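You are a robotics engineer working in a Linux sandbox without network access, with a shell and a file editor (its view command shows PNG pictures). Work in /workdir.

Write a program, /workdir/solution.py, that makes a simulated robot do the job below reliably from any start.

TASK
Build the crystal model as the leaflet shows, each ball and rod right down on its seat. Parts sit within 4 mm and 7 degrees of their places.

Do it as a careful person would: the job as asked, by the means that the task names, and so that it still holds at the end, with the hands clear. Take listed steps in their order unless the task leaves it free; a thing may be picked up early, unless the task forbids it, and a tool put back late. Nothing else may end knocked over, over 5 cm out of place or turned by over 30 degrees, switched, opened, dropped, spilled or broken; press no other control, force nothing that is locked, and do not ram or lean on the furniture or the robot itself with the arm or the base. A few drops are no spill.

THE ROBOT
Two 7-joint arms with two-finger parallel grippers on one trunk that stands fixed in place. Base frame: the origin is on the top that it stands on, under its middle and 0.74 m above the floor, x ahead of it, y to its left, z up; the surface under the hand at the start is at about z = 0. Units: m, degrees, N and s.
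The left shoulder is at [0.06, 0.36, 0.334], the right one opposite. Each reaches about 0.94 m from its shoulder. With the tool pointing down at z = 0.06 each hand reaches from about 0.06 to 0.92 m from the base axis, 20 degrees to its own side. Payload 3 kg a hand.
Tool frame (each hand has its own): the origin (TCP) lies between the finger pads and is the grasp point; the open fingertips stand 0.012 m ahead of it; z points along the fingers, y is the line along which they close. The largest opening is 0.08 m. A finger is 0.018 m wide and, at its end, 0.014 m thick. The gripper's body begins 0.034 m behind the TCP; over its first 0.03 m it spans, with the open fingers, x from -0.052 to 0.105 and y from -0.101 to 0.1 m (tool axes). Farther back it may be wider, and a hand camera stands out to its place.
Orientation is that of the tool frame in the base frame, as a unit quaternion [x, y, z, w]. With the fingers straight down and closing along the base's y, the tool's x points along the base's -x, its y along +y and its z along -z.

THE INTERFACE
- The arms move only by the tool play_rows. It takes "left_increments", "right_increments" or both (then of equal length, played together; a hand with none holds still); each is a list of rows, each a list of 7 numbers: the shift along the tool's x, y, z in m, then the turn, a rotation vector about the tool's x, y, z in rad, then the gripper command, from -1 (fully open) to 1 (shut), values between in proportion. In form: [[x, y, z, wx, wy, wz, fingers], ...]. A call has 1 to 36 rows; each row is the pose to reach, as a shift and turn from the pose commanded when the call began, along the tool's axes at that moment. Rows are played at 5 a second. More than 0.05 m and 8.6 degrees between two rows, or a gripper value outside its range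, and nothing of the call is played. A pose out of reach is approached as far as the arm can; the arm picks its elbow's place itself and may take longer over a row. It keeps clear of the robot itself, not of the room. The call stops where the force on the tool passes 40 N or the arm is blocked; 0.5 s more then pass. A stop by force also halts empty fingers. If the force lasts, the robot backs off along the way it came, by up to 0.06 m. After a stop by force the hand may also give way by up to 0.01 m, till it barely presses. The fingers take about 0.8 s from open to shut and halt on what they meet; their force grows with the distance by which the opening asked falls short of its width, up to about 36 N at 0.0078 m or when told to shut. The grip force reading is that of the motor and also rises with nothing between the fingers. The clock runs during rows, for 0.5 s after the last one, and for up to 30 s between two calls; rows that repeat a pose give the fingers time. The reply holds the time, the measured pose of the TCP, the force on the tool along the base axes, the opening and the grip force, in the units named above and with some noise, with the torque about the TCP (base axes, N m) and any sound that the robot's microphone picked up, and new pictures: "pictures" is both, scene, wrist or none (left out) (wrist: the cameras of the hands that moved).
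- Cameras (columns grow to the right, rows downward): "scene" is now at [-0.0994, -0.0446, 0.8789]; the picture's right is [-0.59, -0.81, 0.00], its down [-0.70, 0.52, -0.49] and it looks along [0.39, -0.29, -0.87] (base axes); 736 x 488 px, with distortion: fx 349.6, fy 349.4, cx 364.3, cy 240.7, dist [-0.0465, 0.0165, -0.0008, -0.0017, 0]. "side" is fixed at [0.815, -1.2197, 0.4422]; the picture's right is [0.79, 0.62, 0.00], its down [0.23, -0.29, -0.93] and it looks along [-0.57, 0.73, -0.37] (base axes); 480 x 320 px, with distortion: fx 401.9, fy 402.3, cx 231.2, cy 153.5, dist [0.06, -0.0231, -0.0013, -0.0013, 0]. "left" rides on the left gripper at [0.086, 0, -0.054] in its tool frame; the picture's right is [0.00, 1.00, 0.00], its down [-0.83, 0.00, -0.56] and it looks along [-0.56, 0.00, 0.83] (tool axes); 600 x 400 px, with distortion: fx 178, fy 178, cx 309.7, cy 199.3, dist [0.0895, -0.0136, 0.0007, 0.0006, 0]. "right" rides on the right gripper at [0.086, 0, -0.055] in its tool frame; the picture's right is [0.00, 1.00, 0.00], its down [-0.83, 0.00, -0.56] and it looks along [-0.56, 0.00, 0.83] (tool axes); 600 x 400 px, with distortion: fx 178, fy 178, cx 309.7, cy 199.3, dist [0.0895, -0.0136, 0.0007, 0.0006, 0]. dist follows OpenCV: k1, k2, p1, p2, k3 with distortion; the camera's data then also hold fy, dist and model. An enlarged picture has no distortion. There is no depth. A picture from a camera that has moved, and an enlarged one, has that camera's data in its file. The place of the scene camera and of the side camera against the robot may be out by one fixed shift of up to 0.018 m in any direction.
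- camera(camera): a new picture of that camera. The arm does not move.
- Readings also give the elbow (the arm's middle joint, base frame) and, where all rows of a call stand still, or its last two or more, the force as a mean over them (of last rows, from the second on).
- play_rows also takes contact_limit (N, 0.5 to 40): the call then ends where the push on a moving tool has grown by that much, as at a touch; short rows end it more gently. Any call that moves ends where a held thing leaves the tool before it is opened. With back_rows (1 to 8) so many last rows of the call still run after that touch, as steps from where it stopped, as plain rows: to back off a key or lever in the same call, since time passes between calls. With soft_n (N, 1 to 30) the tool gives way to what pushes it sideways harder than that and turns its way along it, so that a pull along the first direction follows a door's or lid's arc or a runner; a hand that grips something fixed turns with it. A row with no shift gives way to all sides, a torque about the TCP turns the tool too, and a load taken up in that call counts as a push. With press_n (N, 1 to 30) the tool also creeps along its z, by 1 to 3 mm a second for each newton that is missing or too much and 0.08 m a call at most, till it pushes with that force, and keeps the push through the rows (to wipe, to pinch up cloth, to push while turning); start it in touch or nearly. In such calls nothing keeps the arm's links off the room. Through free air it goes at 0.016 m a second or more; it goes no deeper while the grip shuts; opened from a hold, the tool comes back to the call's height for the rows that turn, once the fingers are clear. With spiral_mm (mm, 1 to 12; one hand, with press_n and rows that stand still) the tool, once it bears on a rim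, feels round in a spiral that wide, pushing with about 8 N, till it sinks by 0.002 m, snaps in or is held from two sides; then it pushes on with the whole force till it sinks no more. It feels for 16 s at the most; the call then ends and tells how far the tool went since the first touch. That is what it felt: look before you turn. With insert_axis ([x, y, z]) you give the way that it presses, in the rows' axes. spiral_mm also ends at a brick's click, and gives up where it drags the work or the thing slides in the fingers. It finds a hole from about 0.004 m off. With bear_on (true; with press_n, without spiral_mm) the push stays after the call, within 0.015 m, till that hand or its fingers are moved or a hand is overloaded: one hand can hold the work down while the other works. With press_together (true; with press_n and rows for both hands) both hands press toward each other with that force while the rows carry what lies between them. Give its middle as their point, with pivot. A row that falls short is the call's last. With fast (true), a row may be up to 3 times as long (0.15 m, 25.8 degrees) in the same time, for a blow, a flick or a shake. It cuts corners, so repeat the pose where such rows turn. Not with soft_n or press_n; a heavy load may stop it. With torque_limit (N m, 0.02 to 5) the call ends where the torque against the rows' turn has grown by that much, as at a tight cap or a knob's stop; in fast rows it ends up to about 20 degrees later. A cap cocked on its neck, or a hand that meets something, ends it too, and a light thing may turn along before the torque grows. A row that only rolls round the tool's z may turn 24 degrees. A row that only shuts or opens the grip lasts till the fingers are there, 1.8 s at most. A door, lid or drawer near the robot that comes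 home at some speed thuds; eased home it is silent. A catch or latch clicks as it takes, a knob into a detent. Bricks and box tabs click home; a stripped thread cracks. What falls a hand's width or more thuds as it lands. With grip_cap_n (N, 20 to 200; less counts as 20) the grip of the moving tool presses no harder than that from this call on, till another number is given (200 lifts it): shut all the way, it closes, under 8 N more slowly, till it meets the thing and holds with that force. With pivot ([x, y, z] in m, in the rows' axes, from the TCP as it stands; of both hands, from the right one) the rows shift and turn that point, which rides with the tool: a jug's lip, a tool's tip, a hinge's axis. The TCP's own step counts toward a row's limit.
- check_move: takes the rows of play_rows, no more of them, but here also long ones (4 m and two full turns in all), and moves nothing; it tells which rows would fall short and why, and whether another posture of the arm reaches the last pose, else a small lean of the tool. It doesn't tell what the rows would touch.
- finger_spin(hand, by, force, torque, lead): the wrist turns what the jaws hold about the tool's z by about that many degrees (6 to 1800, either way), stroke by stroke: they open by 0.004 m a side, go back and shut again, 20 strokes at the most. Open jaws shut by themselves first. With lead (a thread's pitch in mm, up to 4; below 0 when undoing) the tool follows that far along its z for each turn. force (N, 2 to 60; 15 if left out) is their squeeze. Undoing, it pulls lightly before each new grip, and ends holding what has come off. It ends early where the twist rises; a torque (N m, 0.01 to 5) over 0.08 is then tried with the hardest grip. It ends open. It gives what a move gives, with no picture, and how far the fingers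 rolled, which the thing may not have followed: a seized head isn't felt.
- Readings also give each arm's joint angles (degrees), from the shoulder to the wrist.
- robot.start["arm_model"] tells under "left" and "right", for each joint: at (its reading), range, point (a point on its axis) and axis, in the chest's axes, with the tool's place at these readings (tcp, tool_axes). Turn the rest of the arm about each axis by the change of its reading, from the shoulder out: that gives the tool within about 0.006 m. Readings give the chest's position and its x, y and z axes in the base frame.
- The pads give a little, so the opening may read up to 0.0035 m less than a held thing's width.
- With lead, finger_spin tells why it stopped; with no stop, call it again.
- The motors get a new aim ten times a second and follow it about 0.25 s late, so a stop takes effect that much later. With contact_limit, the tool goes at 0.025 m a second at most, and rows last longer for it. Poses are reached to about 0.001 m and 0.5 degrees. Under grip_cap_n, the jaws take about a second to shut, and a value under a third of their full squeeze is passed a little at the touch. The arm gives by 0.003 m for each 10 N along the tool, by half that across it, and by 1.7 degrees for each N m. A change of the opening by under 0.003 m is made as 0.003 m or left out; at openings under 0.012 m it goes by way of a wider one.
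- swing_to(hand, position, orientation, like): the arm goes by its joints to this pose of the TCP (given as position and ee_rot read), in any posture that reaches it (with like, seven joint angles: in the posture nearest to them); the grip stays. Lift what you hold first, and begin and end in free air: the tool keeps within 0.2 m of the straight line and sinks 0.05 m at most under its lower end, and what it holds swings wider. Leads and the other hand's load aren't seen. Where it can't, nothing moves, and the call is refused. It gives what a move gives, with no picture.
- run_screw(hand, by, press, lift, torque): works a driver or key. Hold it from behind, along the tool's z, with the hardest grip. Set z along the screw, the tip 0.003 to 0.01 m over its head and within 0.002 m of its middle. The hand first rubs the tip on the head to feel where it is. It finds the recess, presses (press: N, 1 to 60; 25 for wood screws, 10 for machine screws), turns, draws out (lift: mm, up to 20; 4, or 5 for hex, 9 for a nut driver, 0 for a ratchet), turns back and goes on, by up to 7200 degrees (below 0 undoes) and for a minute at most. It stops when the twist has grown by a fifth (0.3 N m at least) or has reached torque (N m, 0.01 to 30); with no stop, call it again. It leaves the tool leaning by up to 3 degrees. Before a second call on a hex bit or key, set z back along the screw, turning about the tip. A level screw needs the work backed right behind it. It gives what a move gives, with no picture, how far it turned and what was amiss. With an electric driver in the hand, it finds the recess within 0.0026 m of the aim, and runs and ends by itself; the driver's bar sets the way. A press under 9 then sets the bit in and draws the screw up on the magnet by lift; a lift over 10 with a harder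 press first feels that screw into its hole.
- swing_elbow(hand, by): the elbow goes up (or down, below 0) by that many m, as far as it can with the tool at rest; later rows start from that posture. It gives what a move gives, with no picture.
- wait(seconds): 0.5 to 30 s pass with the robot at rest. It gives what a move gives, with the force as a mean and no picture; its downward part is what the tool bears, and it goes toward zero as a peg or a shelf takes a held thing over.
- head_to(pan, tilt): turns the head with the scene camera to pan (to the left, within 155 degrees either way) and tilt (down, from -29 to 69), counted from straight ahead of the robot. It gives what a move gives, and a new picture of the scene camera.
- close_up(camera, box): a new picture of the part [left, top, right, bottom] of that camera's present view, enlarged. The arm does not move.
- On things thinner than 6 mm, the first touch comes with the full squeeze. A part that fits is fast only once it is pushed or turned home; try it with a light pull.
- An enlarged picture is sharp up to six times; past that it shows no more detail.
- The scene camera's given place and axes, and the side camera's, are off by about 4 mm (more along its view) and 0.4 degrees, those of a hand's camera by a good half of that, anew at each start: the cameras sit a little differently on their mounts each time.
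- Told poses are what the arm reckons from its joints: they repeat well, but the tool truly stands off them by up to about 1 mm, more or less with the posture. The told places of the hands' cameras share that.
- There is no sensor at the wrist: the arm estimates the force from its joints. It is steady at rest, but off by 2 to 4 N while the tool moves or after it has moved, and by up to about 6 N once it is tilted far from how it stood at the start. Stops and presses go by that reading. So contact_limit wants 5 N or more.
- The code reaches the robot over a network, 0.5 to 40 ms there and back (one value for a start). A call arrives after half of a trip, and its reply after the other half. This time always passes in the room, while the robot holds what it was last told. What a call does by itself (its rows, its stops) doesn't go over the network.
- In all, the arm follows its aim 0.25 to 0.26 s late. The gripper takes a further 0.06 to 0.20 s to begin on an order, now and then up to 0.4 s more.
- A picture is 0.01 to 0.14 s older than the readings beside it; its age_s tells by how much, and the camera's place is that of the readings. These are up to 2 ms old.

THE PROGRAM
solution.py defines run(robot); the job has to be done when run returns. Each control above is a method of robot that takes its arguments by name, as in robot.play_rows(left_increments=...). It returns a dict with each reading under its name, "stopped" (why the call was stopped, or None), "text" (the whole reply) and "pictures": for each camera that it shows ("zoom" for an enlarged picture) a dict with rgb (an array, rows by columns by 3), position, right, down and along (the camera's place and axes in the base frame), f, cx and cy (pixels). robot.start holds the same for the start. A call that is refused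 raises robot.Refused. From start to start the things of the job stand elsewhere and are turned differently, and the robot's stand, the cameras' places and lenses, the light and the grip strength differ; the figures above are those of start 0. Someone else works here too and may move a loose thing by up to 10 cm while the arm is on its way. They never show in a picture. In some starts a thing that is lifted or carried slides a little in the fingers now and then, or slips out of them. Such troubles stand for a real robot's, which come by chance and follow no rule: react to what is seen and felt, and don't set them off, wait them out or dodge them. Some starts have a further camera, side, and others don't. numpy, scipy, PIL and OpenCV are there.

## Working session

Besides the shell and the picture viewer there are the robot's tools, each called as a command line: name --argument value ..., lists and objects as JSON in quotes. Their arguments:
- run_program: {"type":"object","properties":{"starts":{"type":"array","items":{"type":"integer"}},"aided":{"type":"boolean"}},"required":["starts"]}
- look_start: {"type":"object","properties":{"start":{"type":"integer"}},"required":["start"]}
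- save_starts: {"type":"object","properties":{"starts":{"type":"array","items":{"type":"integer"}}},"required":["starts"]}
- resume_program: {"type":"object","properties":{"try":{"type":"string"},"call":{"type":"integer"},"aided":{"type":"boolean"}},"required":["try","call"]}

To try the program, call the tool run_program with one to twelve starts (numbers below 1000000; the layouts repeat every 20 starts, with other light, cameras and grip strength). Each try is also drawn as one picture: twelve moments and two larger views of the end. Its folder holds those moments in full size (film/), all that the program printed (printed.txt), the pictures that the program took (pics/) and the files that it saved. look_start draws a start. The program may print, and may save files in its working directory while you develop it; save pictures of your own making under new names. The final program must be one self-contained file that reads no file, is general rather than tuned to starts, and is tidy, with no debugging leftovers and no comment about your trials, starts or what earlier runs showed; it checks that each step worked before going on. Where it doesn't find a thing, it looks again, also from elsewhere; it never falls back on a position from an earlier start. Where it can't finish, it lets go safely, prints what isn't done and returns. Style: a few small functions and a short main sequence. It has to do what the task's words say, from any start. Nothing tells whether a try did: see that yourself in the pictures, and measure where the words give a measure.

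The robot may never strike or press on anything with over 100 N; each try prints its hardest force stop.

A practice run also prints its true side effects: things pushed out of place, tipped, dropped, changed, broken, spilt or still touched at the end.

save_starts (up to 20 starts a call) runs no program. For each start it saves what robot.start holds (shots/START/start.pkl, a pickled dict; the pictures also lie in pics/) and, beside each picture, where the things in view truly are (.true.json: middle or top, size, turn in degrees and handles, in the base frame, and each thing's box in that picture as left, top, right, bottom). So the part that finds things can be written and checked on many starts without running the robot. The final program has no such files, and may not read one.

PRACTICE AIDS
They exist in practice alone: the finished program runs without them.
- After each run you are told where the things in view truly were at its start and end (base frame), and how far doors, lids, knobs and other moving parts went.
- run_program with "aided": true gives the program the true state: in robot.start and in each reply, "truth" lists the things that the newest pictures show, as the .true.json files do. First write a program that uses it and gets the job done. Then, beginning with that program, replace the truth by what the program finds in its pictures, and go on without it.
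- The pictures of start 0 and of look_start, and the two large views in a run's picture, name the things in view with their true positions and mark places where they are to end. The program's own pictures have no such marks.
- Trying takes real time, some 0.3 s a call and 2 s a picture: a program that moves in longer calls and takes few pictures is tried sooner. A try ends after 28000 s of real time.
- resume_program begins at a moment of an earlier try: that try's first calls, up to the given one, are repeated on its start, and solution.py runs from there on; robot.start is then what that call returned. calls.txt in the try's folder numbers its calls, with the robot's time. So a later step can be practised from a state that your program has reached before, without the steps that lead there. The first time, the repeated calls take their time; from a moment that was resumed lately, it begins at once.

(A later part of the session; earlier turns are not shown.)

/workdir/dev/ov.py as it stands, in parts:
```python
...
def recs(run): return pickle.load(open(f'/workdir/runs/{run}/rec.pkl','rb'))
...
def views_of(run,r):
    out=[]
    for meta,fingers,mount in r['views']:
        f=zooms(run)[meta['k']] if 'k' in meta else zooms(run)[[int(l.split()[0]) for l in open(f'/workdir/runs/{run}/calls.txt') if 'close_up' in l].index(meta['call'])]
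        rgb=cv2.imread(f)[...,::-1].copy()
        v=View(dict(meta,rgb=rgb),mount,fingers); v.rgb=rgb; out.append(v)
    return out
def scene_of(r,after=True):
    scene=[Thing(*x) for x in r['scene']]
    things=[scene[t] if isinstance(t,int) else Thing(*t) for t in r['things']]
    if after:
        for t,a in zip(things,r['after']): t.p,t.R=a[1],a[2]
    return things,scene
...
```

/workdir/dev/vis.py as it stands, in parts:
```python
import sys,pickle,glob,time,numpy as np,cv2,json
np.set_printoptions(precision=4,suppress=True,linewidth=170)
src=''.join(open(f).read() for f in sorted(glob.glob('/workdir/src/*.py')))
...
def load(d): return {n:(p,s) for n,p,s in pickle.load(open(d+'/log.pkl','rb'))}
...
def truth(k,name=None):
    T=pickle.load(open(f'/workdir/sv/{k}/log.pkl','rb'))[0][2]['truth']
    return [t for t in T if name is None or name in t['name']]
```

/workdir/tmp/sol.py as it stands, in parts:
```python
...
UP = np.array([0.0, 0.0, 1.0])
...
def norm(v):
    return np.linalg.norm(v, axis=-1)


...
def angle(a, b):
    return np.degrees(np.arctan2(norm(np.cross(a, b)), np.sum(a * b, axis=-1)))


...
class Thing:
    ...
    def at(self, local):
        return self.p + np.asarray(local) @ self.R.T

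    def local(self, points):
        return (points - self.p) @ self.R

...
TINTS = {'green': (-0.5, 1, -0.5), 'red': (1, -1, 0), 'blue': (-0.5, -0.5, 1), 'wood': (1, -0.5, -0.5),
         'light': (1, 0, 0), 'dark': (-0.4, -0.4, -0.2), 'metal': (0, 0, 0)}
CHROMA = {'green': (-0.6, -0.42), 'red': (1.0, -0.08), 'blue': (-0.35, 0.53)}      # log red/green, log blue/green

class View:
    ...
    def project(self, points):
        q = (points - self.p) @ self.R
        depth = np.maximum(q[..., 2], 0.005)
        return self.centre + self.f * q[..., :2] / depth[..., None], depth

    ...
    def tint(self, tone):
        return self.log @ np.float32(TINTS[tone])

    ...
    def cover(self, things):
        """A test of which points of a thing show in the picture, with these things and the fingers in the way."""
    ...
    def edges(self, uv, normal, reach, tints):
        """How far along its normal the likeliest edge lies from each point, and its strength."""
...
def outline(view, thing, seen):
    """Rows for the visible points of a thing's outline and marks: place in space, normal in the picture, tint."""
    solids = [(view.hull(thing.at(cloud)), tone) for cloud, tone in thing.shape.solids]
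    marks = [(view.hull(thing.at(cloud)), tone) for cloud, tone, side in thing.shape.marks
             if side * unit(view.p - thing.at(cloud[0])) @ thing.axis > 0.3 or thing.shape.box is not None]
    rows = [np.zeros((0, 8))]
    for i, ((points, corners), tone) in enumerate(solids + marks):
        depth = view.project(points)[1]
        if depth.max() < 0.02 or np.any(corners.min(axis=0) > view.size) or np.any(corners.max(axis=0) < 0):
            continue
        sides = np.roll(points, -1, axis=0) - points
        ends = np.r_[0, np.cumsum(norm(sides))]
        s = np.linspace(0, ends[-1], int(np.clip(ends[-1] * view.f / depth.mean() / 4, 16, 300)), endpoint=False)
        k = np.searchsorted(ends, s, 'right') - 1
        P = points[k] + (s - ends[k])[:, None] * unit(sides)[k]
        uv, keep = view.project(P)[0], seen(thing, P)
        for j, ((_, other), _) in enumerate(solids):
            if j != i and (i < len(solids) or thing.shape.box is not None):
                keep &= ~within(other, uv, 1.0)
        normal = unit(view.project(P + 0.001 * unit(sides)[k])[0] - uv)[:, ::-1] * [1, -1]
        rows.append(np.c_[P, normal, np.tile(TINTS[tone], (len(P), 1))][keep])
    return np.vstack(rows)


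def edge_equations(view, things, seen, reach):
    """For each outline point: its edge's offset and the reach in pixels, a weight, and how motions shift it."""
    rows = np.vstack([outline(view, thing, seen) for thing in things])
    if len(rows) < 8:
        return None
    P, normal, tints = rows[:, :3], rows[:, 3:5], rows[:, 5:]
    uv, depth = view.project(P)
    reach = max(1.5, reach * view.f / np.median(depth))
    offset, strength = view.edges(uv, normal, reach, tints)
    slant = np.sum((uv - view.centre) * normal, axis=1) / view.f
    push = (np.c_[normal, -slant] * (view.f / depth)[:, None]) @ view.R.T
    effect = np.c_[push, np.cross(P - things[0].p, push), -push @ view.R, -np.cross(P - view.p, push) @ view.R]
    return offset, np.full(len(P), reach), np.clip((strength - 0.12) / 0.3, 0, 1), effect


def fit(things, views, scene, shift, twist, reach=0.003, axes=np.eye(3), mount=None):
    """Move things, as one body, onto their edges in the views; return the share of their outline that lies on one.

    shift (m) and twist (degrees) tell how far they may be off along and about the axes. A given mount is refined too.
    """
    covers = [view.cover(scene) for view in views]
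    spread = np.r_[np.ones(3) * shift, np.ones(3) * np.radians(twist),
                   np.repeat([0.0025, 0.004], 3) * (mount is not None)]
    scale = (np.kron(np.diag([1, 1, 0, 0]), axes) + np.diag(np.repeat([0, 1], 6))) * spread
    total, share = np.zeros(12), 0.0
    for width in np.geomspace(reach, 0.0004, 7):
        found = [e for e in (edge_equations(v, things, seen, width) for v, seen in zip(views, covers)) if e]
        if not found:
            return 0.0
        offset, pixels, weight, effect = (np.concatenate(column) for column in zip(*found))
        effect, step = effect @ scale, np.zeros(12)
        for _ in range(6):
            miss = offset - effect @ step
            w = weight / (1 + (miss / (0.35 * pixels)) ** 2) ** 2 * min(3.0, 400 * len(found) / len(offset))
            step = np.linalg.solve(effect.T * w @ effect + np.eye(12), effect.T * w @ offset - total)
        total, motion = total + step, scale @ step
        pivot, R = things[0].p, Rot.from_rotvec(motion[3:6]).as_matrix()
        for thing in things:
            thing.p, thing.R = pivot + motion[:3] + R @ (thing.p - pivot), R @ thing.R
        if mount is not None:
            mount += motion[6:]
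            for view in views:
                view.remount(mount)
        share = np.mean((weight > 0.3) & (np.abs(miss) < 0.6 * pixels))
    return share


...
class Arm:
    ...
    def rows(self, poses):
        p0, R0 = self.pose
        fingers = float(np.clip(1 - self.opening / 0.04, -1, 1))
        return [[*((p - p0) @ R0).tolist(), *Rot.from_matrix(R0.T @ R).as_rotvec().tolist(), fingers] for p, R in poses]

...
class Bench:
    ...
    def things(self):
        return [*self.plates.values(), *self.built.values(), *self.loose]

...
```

View /workdir/tmp/a.png

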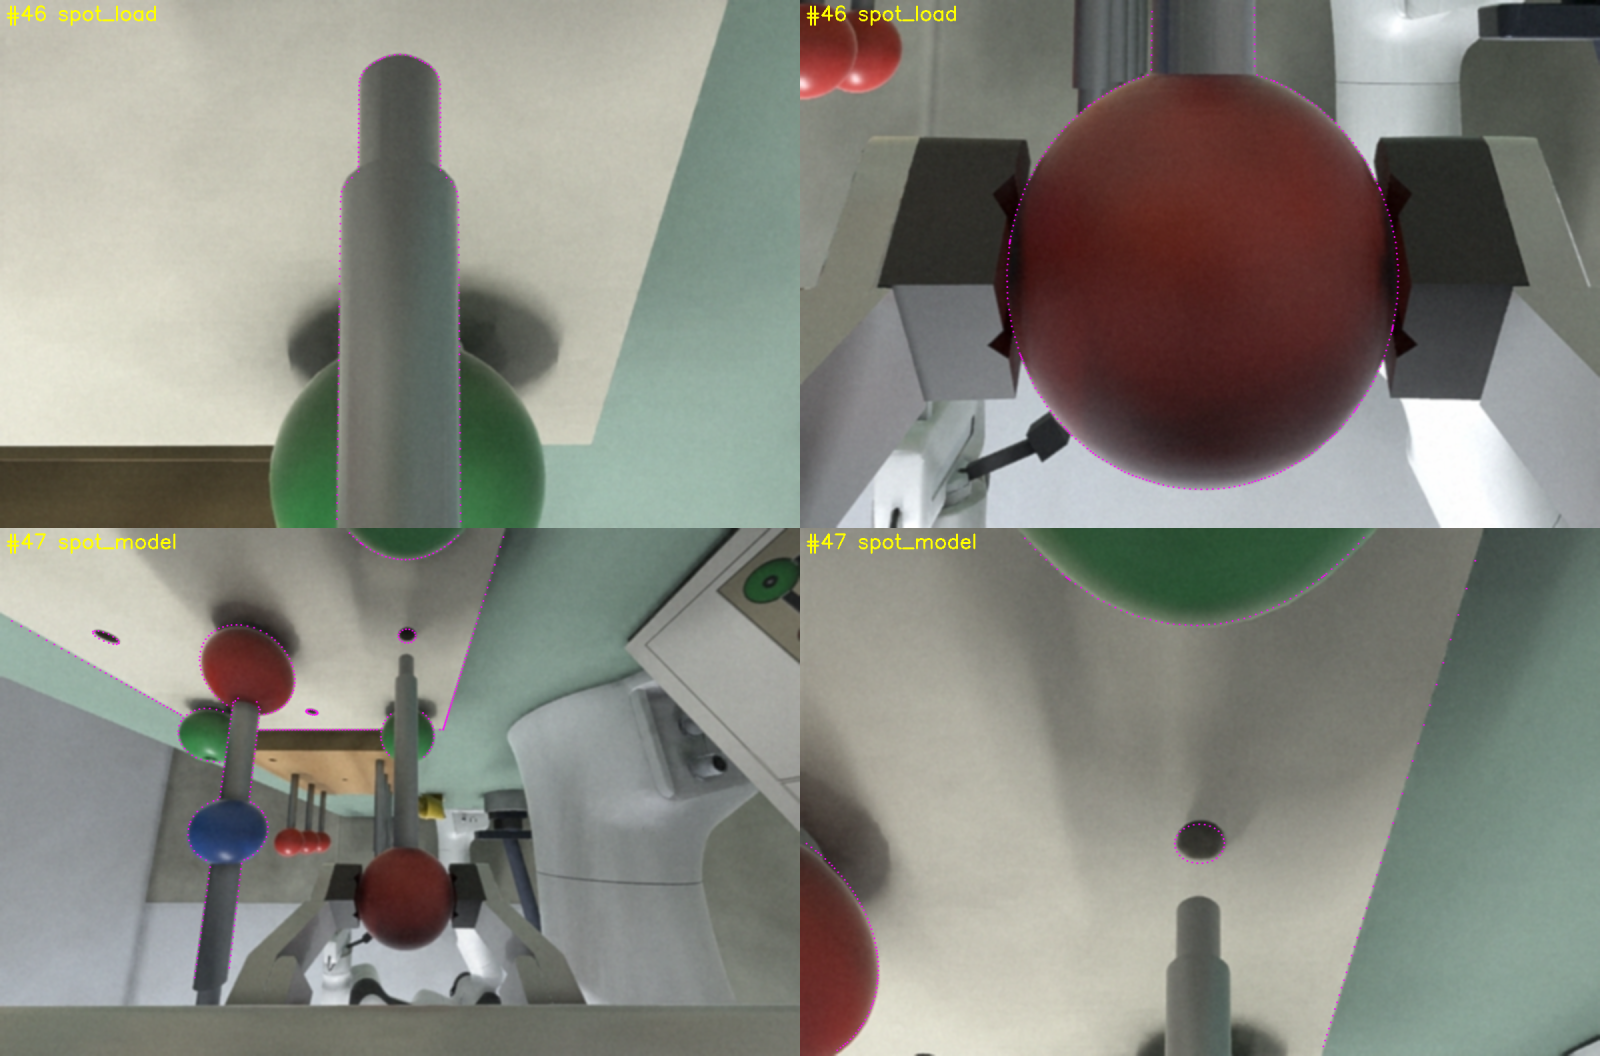

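```bash
cd /workdir; python3 - <<'EOF'
import sys; sys.path.insert(0,'dev')
from ov import *
print([t for t in truth(5,'stemmed')][0])
run='013_start5'; R=recs(run)
for i in (40,42,44):
    r=R[i]; things,scene=scene_of(r); V=views_of(run,r); t=things[0]
    print(i,'tilt',angle(t.axis,UP),t.axis, 'eye',V[0].p,'p',t.p)
    for v in V:
        seen=v.cover(scene); rows=outline(v,t,seen); uv,dep=v.project(rows[:,:3])
        off,st=v.edges(uv,rows[:,3:5],3,rows[:,5:]); loc=t.local(rows[:,:3])
        mm=off*dep/v.f*1e3
        ball=norm(loc)<0.0182
        for name,m in (('ball top',ball&(rows[:,4]<-.7)),('ball bot',ball&(rows[:,4]>.7)),('ball side',ball&(abs(rows[:,3])>.7)),('shaft',~ball&(loc[:,2]>-.088)),('shoulder',abs(loc[:,2]+.0885)<.0002),('tipside',(loc[:,2]<-.089)&(loc[:,2]>-.099)),('end',loc[:,2]<-.0994)):
            m=m&(st>.2)
            if m.sum()>2: print('   ',name,m.sum(),f'{np.median(mm[m]):.3f} mm  {np.median(off[m]):.2f}px sd {np.std(off[m]):.2f}')
EOF
grep -v "  play" runs/013_start13/log.txt | grep -E "stemmed|corner|frame|short|TROUBLE|STOCK" | cut -c1-200
```

```text
{'name': 'stemmed red ball', 'centre': [0.385, -0.32, 0.073], 'size': [0.036, 0.036, 0.119], 'yaw': 90.0, 'tilt': 0, 'foot_top_z': [0.013, 0.132]}
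40 tilt 1.514948641937875 [0.0054 0.0259 0.9997] eye [ 0.2368 -0.5927  0.2645] p [ 0.2364 -0.4907  0.2827]
    shaft 81 -0.098 mm  -0.92px sd 0.52
    shoulder 11 0.094 mm  0.87px sd 1.43
    tipside 35 -0.048 mm  -0.43px sd 0.75
    end 28 0.011 mm  0.10px sd 0.63
    ball top 42 -0.009 mm  -0.07px sd 0.66
    ball bot 66 0.016 mm  0.14px sd 0.89
    ball side 133 0.002 mm  0.01px sd 1.25
    shaft 20 -0.003 mm  -0.02px sd 0.13
42 tilt 0.29663078596892145 [-0.0043 -0.0029  1.    ] eye [ 0.2349 -0.5927  0.1133] p [ 0.2347 -0.4915  0.1339]
    shaft 81 -0.002 mm  -0.02px sd 0.57
    shoulder 12 0.108 mm  0.97px sd 1.25
    tipside 34 -0.067 mm  -0.59px sd 0.89
    end 29 -0.012 mm  -0.10px sd 0.38
    ball top 36 0.039 mm  0.30px sd 0.66
    ball bot 67 0.004 mm  0.04px sd 0.54
    ball side 131 -0.025 mm  -0.21px sd 1.17
    shaft 18 0.055 mm  0.43px sd 0.48
44 tilt 0.24381316424957653 [-0.0033 -0.0027  1.    ] eye [ 0.2345 -0.593   0.1219] p [ 0.2345 -0.4917  0.1424]
    shaft 81 -0.003 mm  -0.03px sd 0.40
    shoulder 11 0.070 mm  0.63px sd 1.21
    tipside 33 -0.055 mm  -0.48px sd 0.71
    end 29 -0.013 mm  -0.11px sd 0.47
    ball top 40 0.049 mm  0.38px sd 0.79
    ball bot 68 -0.003 mm  -0.02px sd 0.44
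    ball side 125 -0.029 mm  -0.23px sd 1.20
    shaft 18 0.056 mm  0.43px sd 0.21
[  26   35.1]   check right hand would fall short: row 18, 19, 20, 21, 22, 23 (row 18: joint 2, 7 at its end (1 is at the shoulder); short by 0.005 m and 71.0 degrees; another posture of the arm reach
[  26   35.1] #2 STOCK cpu 10.2 mount (0.0 -2.7 -4.2 -4.5 1.0 -1.8) {'green ball': 8, 'red ball': 2, 'stemmed ball': 4, 'centre rod': 1, 'corner rod': 4, 'frame': 1} built 0 []
[  45   70.6]   short 0.2
[  67   93.0]   short 0.4
[  89  118.5]   short 0.3
[ 111  144.1]   short 0.9
[ 133  168.3]   short 0.4
[ 158  192.8]   short 0.6
[ 167  202.2] #39 spot_part stemmed ball share 0.93 d (1.0 -0.3 -2.8) rot [0. 0. 0.] tilt 0.0 
[ 171  208.5] TOOK stemmed ball cpu 1.0 posture [ 0.41 33.32 26.55  0.    0.17 -0.  ] load (-0.2 0.0 3.5)
[ 175  215.6] #40 spot_load stemmed ball share 0.94 d (1.3 0.5 -1.7) rot [-0.6  0.7  1.3] tilt 0.7 
[ 180  218.7] #42 spot_load stemmed ball share 0.90 d (-0.1 0.4 0.4) rot [-0.5  0.1  2.1] tilt 0.5 
[ 184  222.0]   short -0.7
[ 188  225.2] #44 put stemmed ball share 0.98 d (0.7 -0.8 -1.5) rot [-0.6 -0.5 -0.6] tilt 0.8 
[ 188  225.2] PUT stemmed ball 7 cpu 0.7 posture [  0.25 -29.57 -15.48  -0.01   0.16  -0.  ]
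[ 193  231.8] #45 spot_part stemmed ball share 0.96 d (-0.0 0.9 1.1) rot [0. 0. 0.] tilt 0.0 true-est (-0.7 -0.7 0.1) tilt 0
[ 197  238.2] TOOK stemmed ball cpu 0.8 posture [ 0.36 16.55 43.45 -0.   -0.    0.  ] load (0.3 0.0 3.7)
[ 201  241.8] #46 spot_load stemmed ball share 0.95 d (0.1 0.2 -1.0) rot [-0.3  0.8  2.3] tilt 0.8 true-est (-0.6 -0.1 -1.1) tilt 0
[ 206  244.9] #48 spot_load stemmed ball share 0.92 d (0.2 0.0 0.1) rot [-0.1 -0.   1.3] tilt 0.3 true-est (0.5 0.1 -0.6) tilt 1
[ 210  248.2]   short -1.5
[ 214  251.1] #50 put stemmed ball share 0.97 d (1.9 0.8 -2.5) rot [-0.2  0.3  0.3] tilt 0.4 true-est (-0.6 -0.3 0.3) tilt 0
[ 214  251.1] TROUBLE in put : the stemmed ball does not sit on its seat
[ 231  269.0] #51 STOCK cpu 8.9 mount (0.0 -2.7 -4.2 -4.5 1.0 -1.8) {'green ball': 4, 'red ball': 1, 'stemmed ball': 2, 'centre rod': 0, 'corner rod': 4, 'frame': 1} built 8 []
[ 236  286.7] #52 spot_part stemmed ball share 0.96 d (0.1 -0.1 -2.3) rot [0. 0. 0.] tilt 0.0 true-est (-0.5 -1.0 0.3) tilt 0
[ 240  293.0] TOOK stemmed ball cpu 0.8 posture [ 0.35  7.2  53.22 -0.   -0.    0.  ] load (0.7 -0.0 2.8)
[ 244  297.2] #53 spot_load stemmed ball share 0.94 d (0.0 0.1 -1.1) rot [0.4 0.8 2. ] tilt 1.3 true-est (-0.0 -0.2 -0.4) tilt 1
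[ 249  300.8] #55 spot_load stemmed ball share 0.89 d (-0.0 -0.0 -0.3) rot [-0.1 -0.1  1.3] tilt 0.2 true-est (-0.7 -0.6 -0.9) tilt 1
[ 253  304.0]   short -0.0
[ 257  307.5] #57 put stemmed ball share 0.98 d (1.0 0.6 -1.4) rot [-0.1  0.2  0.3] tilt 0.3 true-est (-1.1 -1.0 0.2) tilt 0
[ 257  307.5] PUT stemmed ball 9 cpu 0.7 posture [  0.34 -37.48  67.5    0.01  -0.01   0.  ]
[ 262  312.9] #58 spot_part stemmed ball share 0.99 d (-0.2 1.1 0.4) rot [0. 0. 0.] tilt 0.0 
[ 266  319.0] TOOK stemmed ball cpu 0.5 posture [ 0.38 25.56 34.85 -0.    0.    0.  ] load (0.5 0.0 2.7)
[ 270  323.2] #59 spot_load stemmed ball share 0.95 d (0.6 0.3 -1.2) rot [-0.3  1.  -1.8] tilt 1.3 
[ 275  325.3] #61 spot_load stemmed ball share 0.90 d (-0.3 -0.1 0.2) rot [-0.1  0.1 -0.8] tilt 0.2 
[ 279  328.6]   short -0.7
[ 283  331.8] #63 put stemmed ball share 0.98 d (1.4 0.8 -1.8) rot [-0.   0.2  0.1] tilt 0.2 
[ 283  331.8] PUT stemmed ball 10 cpu 0.7 posture [  0.39 -23.74  38.8   -0.01  -0.01   0.  ]
[ 288  337.6] #64 spot_part corner rod share 0.95 d (-0.2 -0.2 0.1) rot [0. 0. 0.] tilt 0.0 
[ 292  343.9] TOOK corner rod cpu 0.8 posture [ 0.31 44.7  30.09  0.    0.32 -0.  ] load (-12.1 0.0 39.5)
[ 296  349.7] #65 spot_load corner rod share 0.99 d (0.5 0.3 -0.6) rot [-0.3 -0.4  1. ] tilt 0.4 
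[ 301  352.2] #67 spot_load corner rod share 0.96 d (-1.0 0.0 1.0) rot [ 0.3  0.7 -1.3] tilt 0.3 
[ 305  355.7]   short -1.0
[ 309  358.9] #69 put corner rod share 0.94 d (-0.0 0.2 -1.8) rot [ 0.1  0.6 -0.2] tilt 0.6 
[ 309  358.9] PUT corner rod 11 cpu 0.7 posture [  0.24 -13.06  -2.07   0.     0.31  -0.  ]
[ 314  365.2] #70 spot_part corner rod share 0.97 d (-0.2 0.7 -0.8) rot [0. 0. 0.] tilt 0.0 
[ 318  371.1] TOOK corner rod cpu 0.7 posture [ 0.27 35.58 24.55  0.01  0.17 -0.  ] load (-6.2 -0.0 40.9)
[ 322  377.7] #71 spot_load corner rod share 0.99 d (2.2 0.6 -1.4) rot [-0.2 -0.4 -0.5] tilt 0.3 
[ 327  380.3] #73 spot_load corner rod share 0.98 d (-1.4 -0.2 0.7) rot [-0.2  0.5  1.2] tilt 0.3 
[ 331  383.7]   short 0.6
[ 335  387.0] #75 put corner rod share 0.96 d (0.1 0.0 0.1) rot [ 0.1  0.4 -0.3] tilt 0.4 
[ 335  387.0] PUT corner rod 12 cpu 0.7 posture [  0.28 -43.08  28.55  -0.     0.17  -0.  ]
[ 340  391.9] #76 spot_part corner rod share 0.92 d (-0.2 0.3 -0.2) rot [0. 0. 0.] tilt 0.0 true-est (-0.5 -0.4 -0.4) tilt 0
[ 344  397.8] TOOK corner rod cpu 0.6 posture [ 0.24 23.22 21.8   0.    0.32 -0.  ] load (-11.7 -0.0 40.7)
[ 348  401.2] #77 spot_load corner rod share 0.97 d (-0.0 0.5 0.1) rot [-0.1  0.1 -0.5] tilt 0.4 true-est (0.0 -0.8 -0.7) tilt 0
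[ 353  402.9] #79 spot_load corner rod share 0.96 d (0.2 -0.3 -0.1) rot [-0.1  0.2  0.6] tilt 0.1 true-est (0.1 -0.3 -1.4) tilt 0
[ 357  406.5]   short 0.0
[ 361  409.5] #81 put corner rod share 0.92 d (-0.5 0.0 -0.8) rot [-0.3  0.9 -0.2] tilt 0.9 true-est (0.5 -0.6 0.6) tilt 0
[ 361  409.5] PUT corner rod 13 cpu 0.7 posture [  0.38 -13.17  28.18   0.     0.32  -0.  ]
[ 366  413.7] #82 spot_part corner rod share 0.84 d (0.6 0.8 -2.6) rot [0. 0. 0.] tilt 0.0 true-est (-1.0 -1.2 1.7) tilt 0
[ 370  420.0] TOOK corner rod cpu 0.4 posture [ 0.23  9.37 20.56  0.    0.32 -0.  ] load (-11.6 0.0 39.8)
[ 374  424.8] #83 spot_load corner rod share 0.99 d (2.2 0.4 -1.7) rot [ 0.4  0.1 -0.2] tilt 0.5 true-est (0.0 -1.1 -1.3) tilt 1
[ 379  427.3] #85 spot_load corner rod share 0.96 d (-0.2 -0.4 -0.1) rot [-0.2 -0.1  0.4] tilt 0.2 true-est (0.3 -0.6 -1.1) tilt 0
[ 383  431.0]   short 1.1
[ 387  434.0] #87 put corner rod share 0.88 d (-0.2 -0.2 1.0) rot [0.1 0.2 0.2] tilt 0.2 true-est (0.4 -0.5 -0.7) tilt 0
[ 387  434.0] PUT corner rod 14 cpu 0.7 posture [  0.41 -33.37  18.47   0.01   0.32  -0.  ]
[ 394  440.6] #88 spot_part frame share 0.56 d (0.1 1.7 -0.2) rot [-0.3 -0.2 -0. ] tilt 0.4 true-est (-0.1 -1.0 -0.9) tilt 0
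[ 398  446.4] TOOK frame cpu 0.3 posture [  0.48 -58.82 -32.8    0.    -0.01   0.  ] load (0.4 -70.1 10.4)
[ 404  451.8] #89 spot_load frame share 0.59 d (-1.9 0.2 1.9) rot [ 0.6 -0.9  0.2] tilt 0.8 true-est (-0.1 -0.3 1.3) tilt 1
[ 411  453.7] #91 spot_load frame share 0.57 d (0.1 0.3 -0.3) rot [-0.1  0.1 -0. ] tilt 0.1 true-est (-0.4 -0.7 1.1) tilt 1
[ 415  457.4]   short -1.1
[ 421  460.2] #93 put frame share 0.50 d (-1.0 0.0 0.2) rot [-0.1 -0.4  0.1] tilt 0.5 true-est (0.7 -0.6 -0.8) tilt 0
[ 421  460.2] PUT frame 15 cpu 1.0 posture [  0.31 -13.24  -1.01   0.01   0.    -0.  ]
[ 440  486.1]   short -0.3
[ 462  511.9]   short 0.8
[ 484  537.4]   short 0.1
[ 506  564.9]   short 0.6
[ 528  588.9]   short 0.4
```

```bash
cd /workdir; grep -n "play" runs/013_start5/log.txt | tail -8 | cut -c1-700; grep "play" runs/013_start5/log.txt | grep "stopped in" | head -1; python3 - <<'EOF'
import pickle
s=pickle.load(open('/workdir/shots/5/start.pkl','rb')) if __import__('os').path.exists('/workdir/shots/5/start.pkl') else None
print(s['arm_model']['right'] if s else None)
EOF
```

```text
175:[ 210  234.5]   play 4  (235.4 -494.0 143.4) F [-3.0, -0.3, -0.4] gap 0.0339  ["right joints allow a turn about the tool's z of: [280.0, -40.0]"]
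177:[ 211  236.2]   play 6  (235.5 -493.5 203.5) F [-4.1, 0.0, -0.6] gap 0.0339  ["right joints allow a turn about the tool's z of: [330.0, -50.0]"]
178:[ 212  244.0]   play 36  (378.0 -146.3 368.4) F [-1.8, 0.2, 2.0] gap 0.0339  ["right joints allow a turn about the tool's z of: [150.0, -220.0]"]
179:[ 213  244.9]   play 2  (372.8 -129.3 370.2) F [-1.0, 0.2, 2.3] gap 0.0339  ["right joints allow a turn about the tool's z of: [150.0, -230.0]"]
180:[ 216  247.7]   play 11  (432.0 -350.4 371.4) F [-0.7, 1.3, 0.3] gap 0.0339  ["right joints allow a turn about the tool's z of: [180.0, -200.0]"]
181:[ 219  251.4]   play 15  (373.1 -549.5 372.5) F [-1.7, 0.8, 0.2] gap 0.0339  ["right joints allow a turn about the tool's z of: [210.0, -180.0]"]
182:[ 222  254.8]   play 14  (433.5 -749.4 371.2) F [-1.3, 2.6, 1.9] gap 0.0339  ["right joints allow a turn about the tool's z of: [210.0, -160.0]"]
183:[ 225  256.8]   play 14  (421.6 -816.4 371.0) F [-1.7, -0.3, 1.2] gap 0.0339  ['right hand out of reach, approached as far as the arm can: row 5 (row 5: joint 1 at its end (1 is at the shoulder); short by 0.019 m and 0.0 degrees)', "right joints allow a turn about the tool's z of: [190.0, -130.0]"]
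[  45   69.0]   play 6 {'contact_limit': 12} (236.2 -422.5 61.0) F [-1.5, -0.5, 0.7] gap 0.0357 stopped in row 3 (right hand): the force on the tool changed by as much as was asked; the commanded pose now lies on the row's line, as far along as the tool got ["right joints allow a turn about the tool's z of: [160.0, -190.0]", "stopped in row 3 (right hand): the force on the tool changed by as much as was asked; the commanded pose now lies on the row's line, as far along as the tool got"]
{'at': [-88.96, -18.88, 0.16, 145.98, 0.07, 52.89, -88.86], 'range': [[-164.0, 164.0], [-99.0, 99.0], [-164.0, 164.0], [6.0, 174.0], [-164.0, 164.0], [-33.0, 179.0], [-209.0, 119.0]], 'point': [[0.06, -0.36, 0.0], [0.06, -0.36, 0.0], [0.0581, -0.2577, 0.299], [0.0598, -0.3358, 0.3257], [0.067, -0.6918, 0.1599], [0.067, -0.6918, 0.1599], [0.0688, -0.7798, 0.0529]], 'axis': [[0.0, 0.0, 1.0], [0.9998, 0.0182, 0.0], [-0.0059, 0.3236, 0.9462], [0.9998, 0.0208, -0.0009], [0.016, -0.7974, -0.6032], [0.9998, 0.02, 0.0001], [0.0001, -0.0003, -1.0]], 'slides': [False, False, False, False, False, False, False], 'tcp': [0.0688, -0.7798, -0.0471], 'tool_axes': [[-1.0, -0.0002, -0.0001], [-0.0002, 1.0, -0.0003], [0.0001, -0.0003, -1.0]]}
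```

View /workdir/runs/013_start5/film.png

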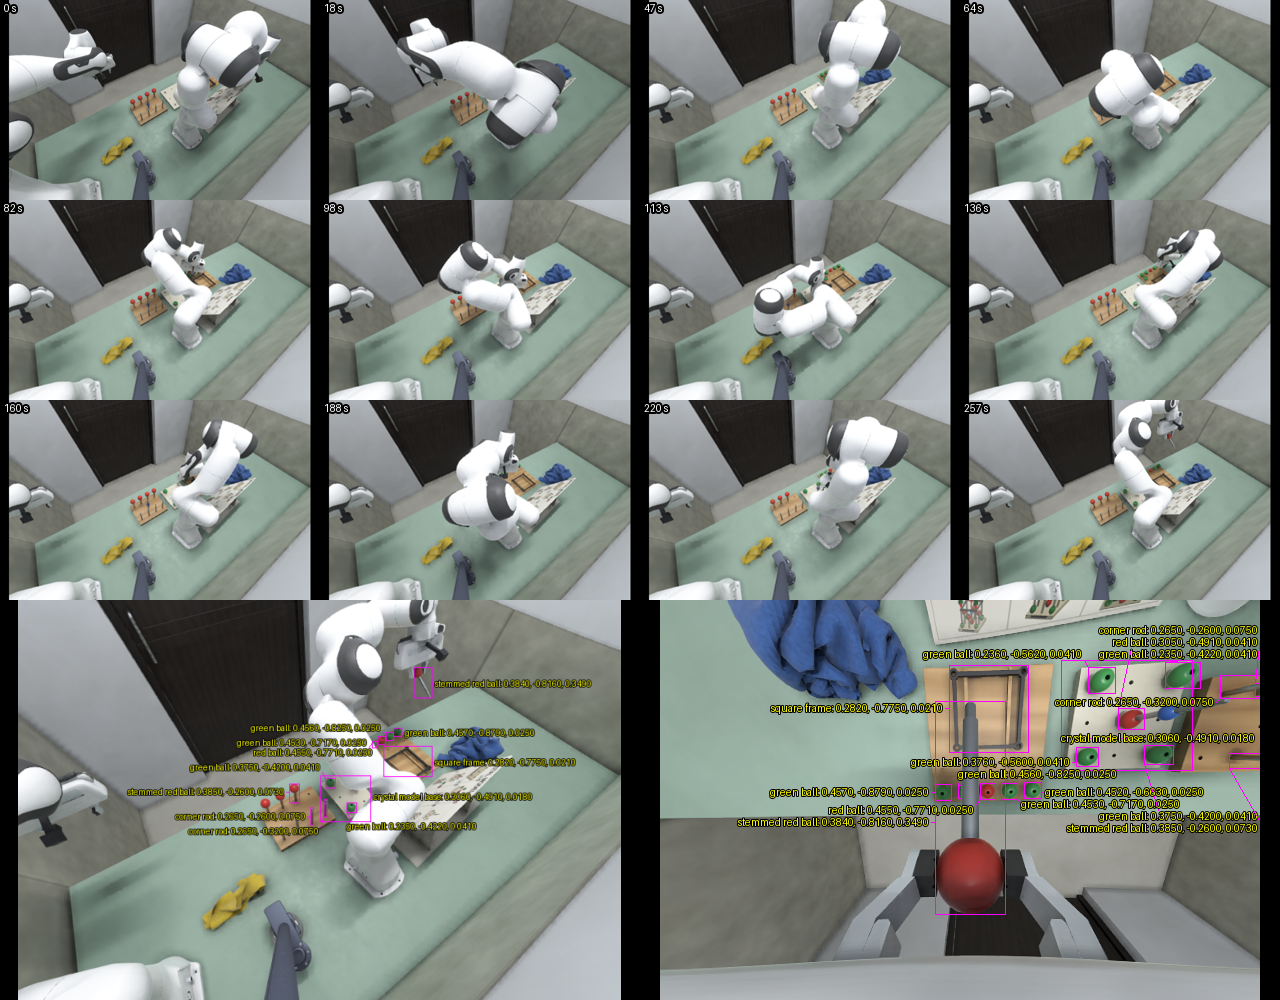

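```bash
cd /workdir; python3 - <<'EOF'
s=open('src/b_vision.py').read()
s=s.replace('''"""Rows for the visible points of a thing's outline and marks: place in space, normal in the picture, tint."""''','''"""Rows for the visible points of a thing's outline and marks: place in space, normal in the picture, tone."""''')
s=s.replace("rows = [np.zeros((0, 8))]","rows = [np.zeros((0, 6))]")
s=s.replace("np.c_[P, normal, np.tile(TINTS[tone], (len(P), 1))][keep]","np.c_[P, normal, np.full(len(P), list(TINTS).index(tone))][keep]")
s=s.replace("P, normal, tints = rows[:, :3], rows[:, 3:5], rows[:, 5:]","P, normal, tones = rows[:, :3], rows[:, 3:5], np.eye(len(TINTS))[rows[:, 5].astype(int)]")
s=s.replace("view.edges(uv, normal, reach, tints)","view.edges(uv, normal, reach, tones @ list(TINTS.values()))")
s=s.replace("""    effect = np.c_[push, np.cross(P - things[0].p, push), -push @ view.R, -np.cross(P - view.p, push) @ view.R]
""","""    effect = np.c_[push, np.cross(P - things[0].p, push), -push @ view.R, -np.cross(P - view.p, push) @ view.R,
                   tones * (view.f / depth)[:, None]]
""")
s=s.replace('''    shift (m) and twist (degrees) tell how far they may be off along and about the axes. A given mount is refined too.
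''','''    shift (m) and twist (degrees) tell how far they may be off along and about the axes. A given mount is refined too.
    The edges of each tone may all lie a little inside or outside, as shiny rims do.
''')
s=s.replace("""                   np.repeat([0.0025, 0.004], 3) * (mount is not None)]
    scale = (np.kron(np.diag([1, 1, 0, 0]), axes) + np.diag(np.repeat([0, 1], 6))) * spread
    total, share = np.zeros(12), 0.0""","""                   np.repeat([0.0025, 0.004], 3) * (mount is not None), np.full(len(TINTS), GROW)]
    scale = np.diag(spread)
    scale[:6, :6] = np.kron(np.eye(2), axes) * spread[:6]
    total, share = 0 * spread, 0.0""")
s=s.replace("effect, step = effect @ scale, np.zeros(12)","effect, step = effect @ scale, 0 * spread")
s=s.replace("np.eye(12), effect.T","np.eye(len(step)), effect.T")
s=s.replace("total, motion = total + step, scale @ step","total[:12], motion = total[:12] + step[:12], scale @ step")
s=s.replace("mount += motion[6:]","mount += motion[6:12]; ")
s=s.replace("mount += motion[6:12]; ","mount += motion[6:12]")
s=s.replace("        share = np.mean(","        LAST[:] = motion[12:]\n        share = np.mean(")
s=s.replace("CHROMA = {","GROW = 0.0002\nLAST = np.zeros(7)\nCHROMA = {")
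open('src/b_vision.py','w').write(s)
EOF
cat > tmp/t9.py <<'EOF'
import sys,re; sys.path.insert(0,'dev')
from ov import *
import sol
def truths(run):
    out={}
    for l in open(f'runs/{run}/log.txt'):
        m=re.search(r'#(\d+) .*true-est \((.*?)\) tilt (\d+)',l)
        if m: out[int(m[1])]=np.array(m[2].split(),float)/1e3,int(m[3])
    return out
def cen(t): return t.at([0,0,{'base':.018,'stemmed ball':-.04125}.get(t.kind,0)])
if __name__=='__main__':
  for run in sys.argv[2:]:
    R=recs(run); T=truths(run)
    for i,r in enumerate(R):
        if r['who']!=sys.argv[1] or i not in T: continue
        after,_=scene_of(r); true=cen(after[0])+T[i][0]; V=views_of(run,r); line=f'{i:3d} {after[0].kind:12s} before {(true-cen(scene_of(r,False)[0][0]))*1e3}'
        for g in (0,0.0002):
            sol.GROW=g; things,scene=scene_of(r,False); s=fit(things,V,scene,*r['args']); e=(true-cen(things[0]))*1e3
            line+=f' | {e.round(1)} tilt {angle(things[0].axis,UP):.1f}/{T[i][1]}'
        print(line,(sol.LAST*1e3).round(2)[[0,1,5,6]])
EOF
sed -i 's/precision=4/precision=1/' dev/vis.py; python3 tmp/t9.py spot_part 013_start5 013_start13;  python3 tmp/t9.py put 013_start5 013_start13;  sed -i 's/precision=1/precision=4/' dev/vis.py
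```

```text
  3 green ball   before [-0.4 -0.2  0.9] | [ 0.  -0.5 -0.8] tilt 0.0/0 | [-0.4  0.1  1.1] tilt 0.0/0 [ 0.1  0.  -0.   0. ]
  9 green ball   before [-1.3 -0.3  0.8] | [-0.8 -0.6 -0.3] tilt 0.0/0 | [-1.1 -0.3  0.4] tilt 0.0/0 [ 0.1  0.  -0.   0. ]
 15 red ball     before [-0.2  0.   0.8] | [0.5 0.1 0.6] tilt 0.0/0 | [0.7 0.3 0.1] tilt 0.0/0 [ 0.  -0.1 -0.   0. ]
 21 green ball   before [-0.4 -0.3  0.3] | [-0.2 -0.1  0.1] tilt 0.0/0 | [-0.8 -0.3  0.8] tilt 0.0/0 [ 0.  0. -0.  0.]
 27 green ball   before [-0.9 -0.2  0.6] | [-0.1 -0.1 -0.4] tilt 0.0/0 | [-0.5 -0.1  0.1] tilt 0.0/0 [ 0.1  0.  -0.   0. ]
 39 stemmed ball before [-0.5 -1.6 -1.7] | [0.2 0.  0. ] tilt 0.0/0 | [-0.7  1.6 -0.7] tilt 0.0/0 [ 0.  -0.3  0.  -0.1]
  3 green ball   before [ 0.  -0.6  0.8] | [ 0.8 -1.5 -0.9] tilt 0.0/0 | [ 0.4 -1.1  0.1] tilt 0.0/0 [ 0.1  0.  -0.   0. ]
  9 green ball   before [-0.6 -0.6  0.5] | [ 0.4 -1.2 -1.1] tilt 0.0/0 | [-0.4 -0.6  0.3] tilt 0.0/0 [ 0.1  0.  -0.   0. ]
 15 red ball     before [-0.8 -0.8  0.3] | [-0.4 -1.7  1.2] tilt 0.0/0 | [-0.4 -1.7  1.2] tilt 0.0/0 [ 0. -0. -0.  0.]
 21 green ball   before [ 0.3 -0.6 -0.3] | [ 1.2 -0.8 -1.1] tilt 0.0/0 | [ 0.8 -0.7 -0.6] tilt 0.0/0 [ 0.1  0.  -0.1  0. ]
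 27 green ball   before [ 0.  -0.7  0.1] | [ 1.2 -1.5 -0.7] tilt 0.0/0 | [-0.6 -1.   1.4] tilt 0.0/0 [0.2 0.  0.  0. ]
 45 stemmed ball before [-0.7  0.2  1.2] | [-0.7 -0.7  0.1] tilt 0.0/0 | [-1.  -1.2  0.8] tilt 0.0/0 [0.  0.1 0.  0.1]
 52 stemmed ball before [-0.4 -1.1 -2. ] | [-0.5 -1.   0.3] tilt 0.0/0 | [ 0.3  0.4 -1.6] tilt 0.0/0 [ 0.  -0.3  0.  -0.1]
 76 corner rod   before [-0.7 -0.1 -0.6] | [-0.5 -0.4 -0.4] tilt 0.0/0 | [-0.2 -0.1 -1.1] tilt 0.0/0 [ 0.  0.  0. -0.]
 82 corner rod   before [-0.4 -0.4 -0.9] | [-1.  -1.2  1.7] tilt 0.0/0 | [ 0.3 -0.4 -1. ] tilt 0.0/0 [ 0.   0.   0.  -0.1]
 88 frame        before [-0.   0.7 -1.1] | [-0.1 -1.  -0.9] tilt 0.4/0 | [-0.2 -1.  -1.7] tilt 0.2/0 [ 0.   0.  -0.2  0. ]
 94 green ball   before [-0.7  0.3 -0.3] | [-0.3 -0.7 -0.4] tilt 0.0/0 | [-0.4 -0.7 -0. ] tilt 0.0/0 [-0.1  0.  -0.   0. ]
100 green ball   before [-0.9  0.2 -0.1] | [-0.1 -1.1 -1.5] tilt 0.0/0 | [-0.4 -0.5 -0.5] tilt 0.0/0 [ 0.1  0.  -0.   0. ]
106 red ball     before [-0.7  0.2 -0.2] | [-1.5  0.   1.3] tilt 0.0/0 | [ 1.2 -0.7 -1.8] tilt 0.0/0 [ 0.  -0.3 -0.1  0. ]
112 green ball   before [-0.5  0.2 -0.5] | [ 0.5 -0.7 -0.9] tilt 0.0/0 | [ 1.2 -0.9 -1.8] tilt 0.0/0 [-0.1  0.  -0.1  0. ]
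118 green ball   before [ 0.6 -0.6 -2. ] | [ 0.9 -0.8 -1.4] tilt 0.0/0 | [ 0.8 -0.7 -1.1] tilt 0.0/0 [ 0.   0.  -0.1  0. ]
  8 green ball   before [ 0.8 -1.2 -0.9] | [-0.4 -1.   1.7] tilt 2.7/0 | [ 0.4 -1.5 -0.7] tilt 0.6/0 [-0.1  0.  -0.1  0. ]
 14 green ball   before [-0.4 -1.1  1. ] | [-1.2 -0.7  1.5] tilt 0.2/0 | [-0.6 -1.3  0.1] tilt 0.6/0 [-0.  0. -0.  0.]
 20 red ball     before [ 0.7 -0.1  0.6] | [-0.5 -0.6  2.3] tilt 1.5/0 | [ 0.4 -0.1  0. ] tilt 0.0/0 [ 0.  -0.1 -0.1  0. ]
 26 green ball   before [1.  0.6 0.8] | [0.7 0.1 0.3] tilt 0.5/0 | [ 1.   0.4 -0.3] tilt 0.3/0 [-0.1  0.  -0.1  0. ]
 32 green ball   before [ 0.4 -0.   0.4] | [-0.7 -0.4  0.5] tilt 0.2/0 | [ 0.3 -0.1 -0.5] tilt 0.2/0 [-0.1  0.  -0.1  0. ]
  8 green ball   before [ 0.4 -0.1 -0.2] | [-0.8  0.3  1. ] tilt 0.3/0 | [ 0.2 -0.3 -0.7] tilt 0.9/0 [-0.1  0.  -0.   0. ]
 14 green ball   before [ 0.6 -0.5  0.4] | [-0.2  0.   1.1] tilt 0.3/0 | [ 0.6 -0.4 -0.1] tilt 0.9/0 [-0.  0. -0.  0.]
 20 red ball     before [1.5 0.1 0.1] | [ 0.4 -1.5  1.7] tilt 1.6/0 | [ 1.   0.  -0.5] tilt 0.6/0 [ 0.  -0.2 -0.1  0. ]
 26 green ball   before [ 0.9 -0.7  0.2] | [ 0.  -0.4 -0.4] tilt 0.5/0 | [ 0.7 -0.3 -1.2] tilt 0.2/0 [-0.1  0.  -0.1  0. ]
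 32 green ball   before [ 1.3 -0.7  0.3] | [-0.5 -0.5  0.6] tilt 0.1/0 | [ 0.9 -0.1 -1.1] tilt 0.4/0 [-0.1  0.  -0.1  0. ]
 50 stemmed ball before [ 1.   0.3 -2.2] | [-0.6 -0.3  0.3] tilt 0.4/0 | [ 0.8  0.5 -1.8] tilt 0.2/0 [ 0.  -0.3  0.  -0.1]
 57 stemmed ball before [-0.2 -0.5 -1.2] | [-1.1 -1.   0.2] tilt 0.3/0 | [-0.3 -0.6 -1.1] tilt 0.0/0 [ 0.  -0.2  0.  -0. ]
 81 corner rod   before [-0.  -0.6 -0.2] | [ 0.5 -0.6  0.6] tilt 0.9/0 | [-0.3 -0.8  1.5] tilt 0.6/0 [0.  0.  0.  0.1]
 87 corner rod   before [ 0.2 -0.7  0.3] | [ 0.4 -0.5 -0.7] tilt 0.2/0 | [ 0.  -0.4  0.2] tilt 0.3/0 [0. 0. 0. 0.]
 93 frame        before [-0.3 -0.6 -0.6] | [ 0.7 -0.6 -0.8] tilt 0.5/0 | [ 0.7 -0.6 -1.4] tilt 0.3/0 [ 0.   0.  -0.1  0. ]
 99 green ball   before [ 0.2 -0.8 -1.3] | [ 0.2 -0.7 -1.6] tilt 0.4/0 | [ 0.2 -0.7 -1.5] tilt 0.3/0 [ 0.   0.  -0.1  0. ]
105 green ball   before [ 0.  -1.8 -0.5] | [-0.6 -1.1 -0.4] tilt 0.1/0 | [-0.3 -1.6 -1.3] tilt 0.3/0 [-0.1  0.  -0.1  0. ]
111 red ball     before [ 1.1 -0.3 -0. ] | [-1.  -0.5  1. ] tilt 0.8/0 | [ 0.6 -0.1 -1. ] tilt 0.2/0 [ 0.  -0.3 -0.1  0. ]
117 green ball   before [ 0.5 -0.4 -0.6] | [ 0.  -0.5 -0.8] tilt 0.2/0 | [ 0.3 -0.3 -1.2] tilt 0.2/0 [-0.1  0.  -0.1  0. ]
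123 green ball   before [ 0.6 -1.3 -0.9] | [-0.1 -1.3 -0.9] tilt 0.1/0 | [ 0.1 -1.5 -1.5] tilt 0.1/0 [-0.1  0.  -0.1  0. ]
```

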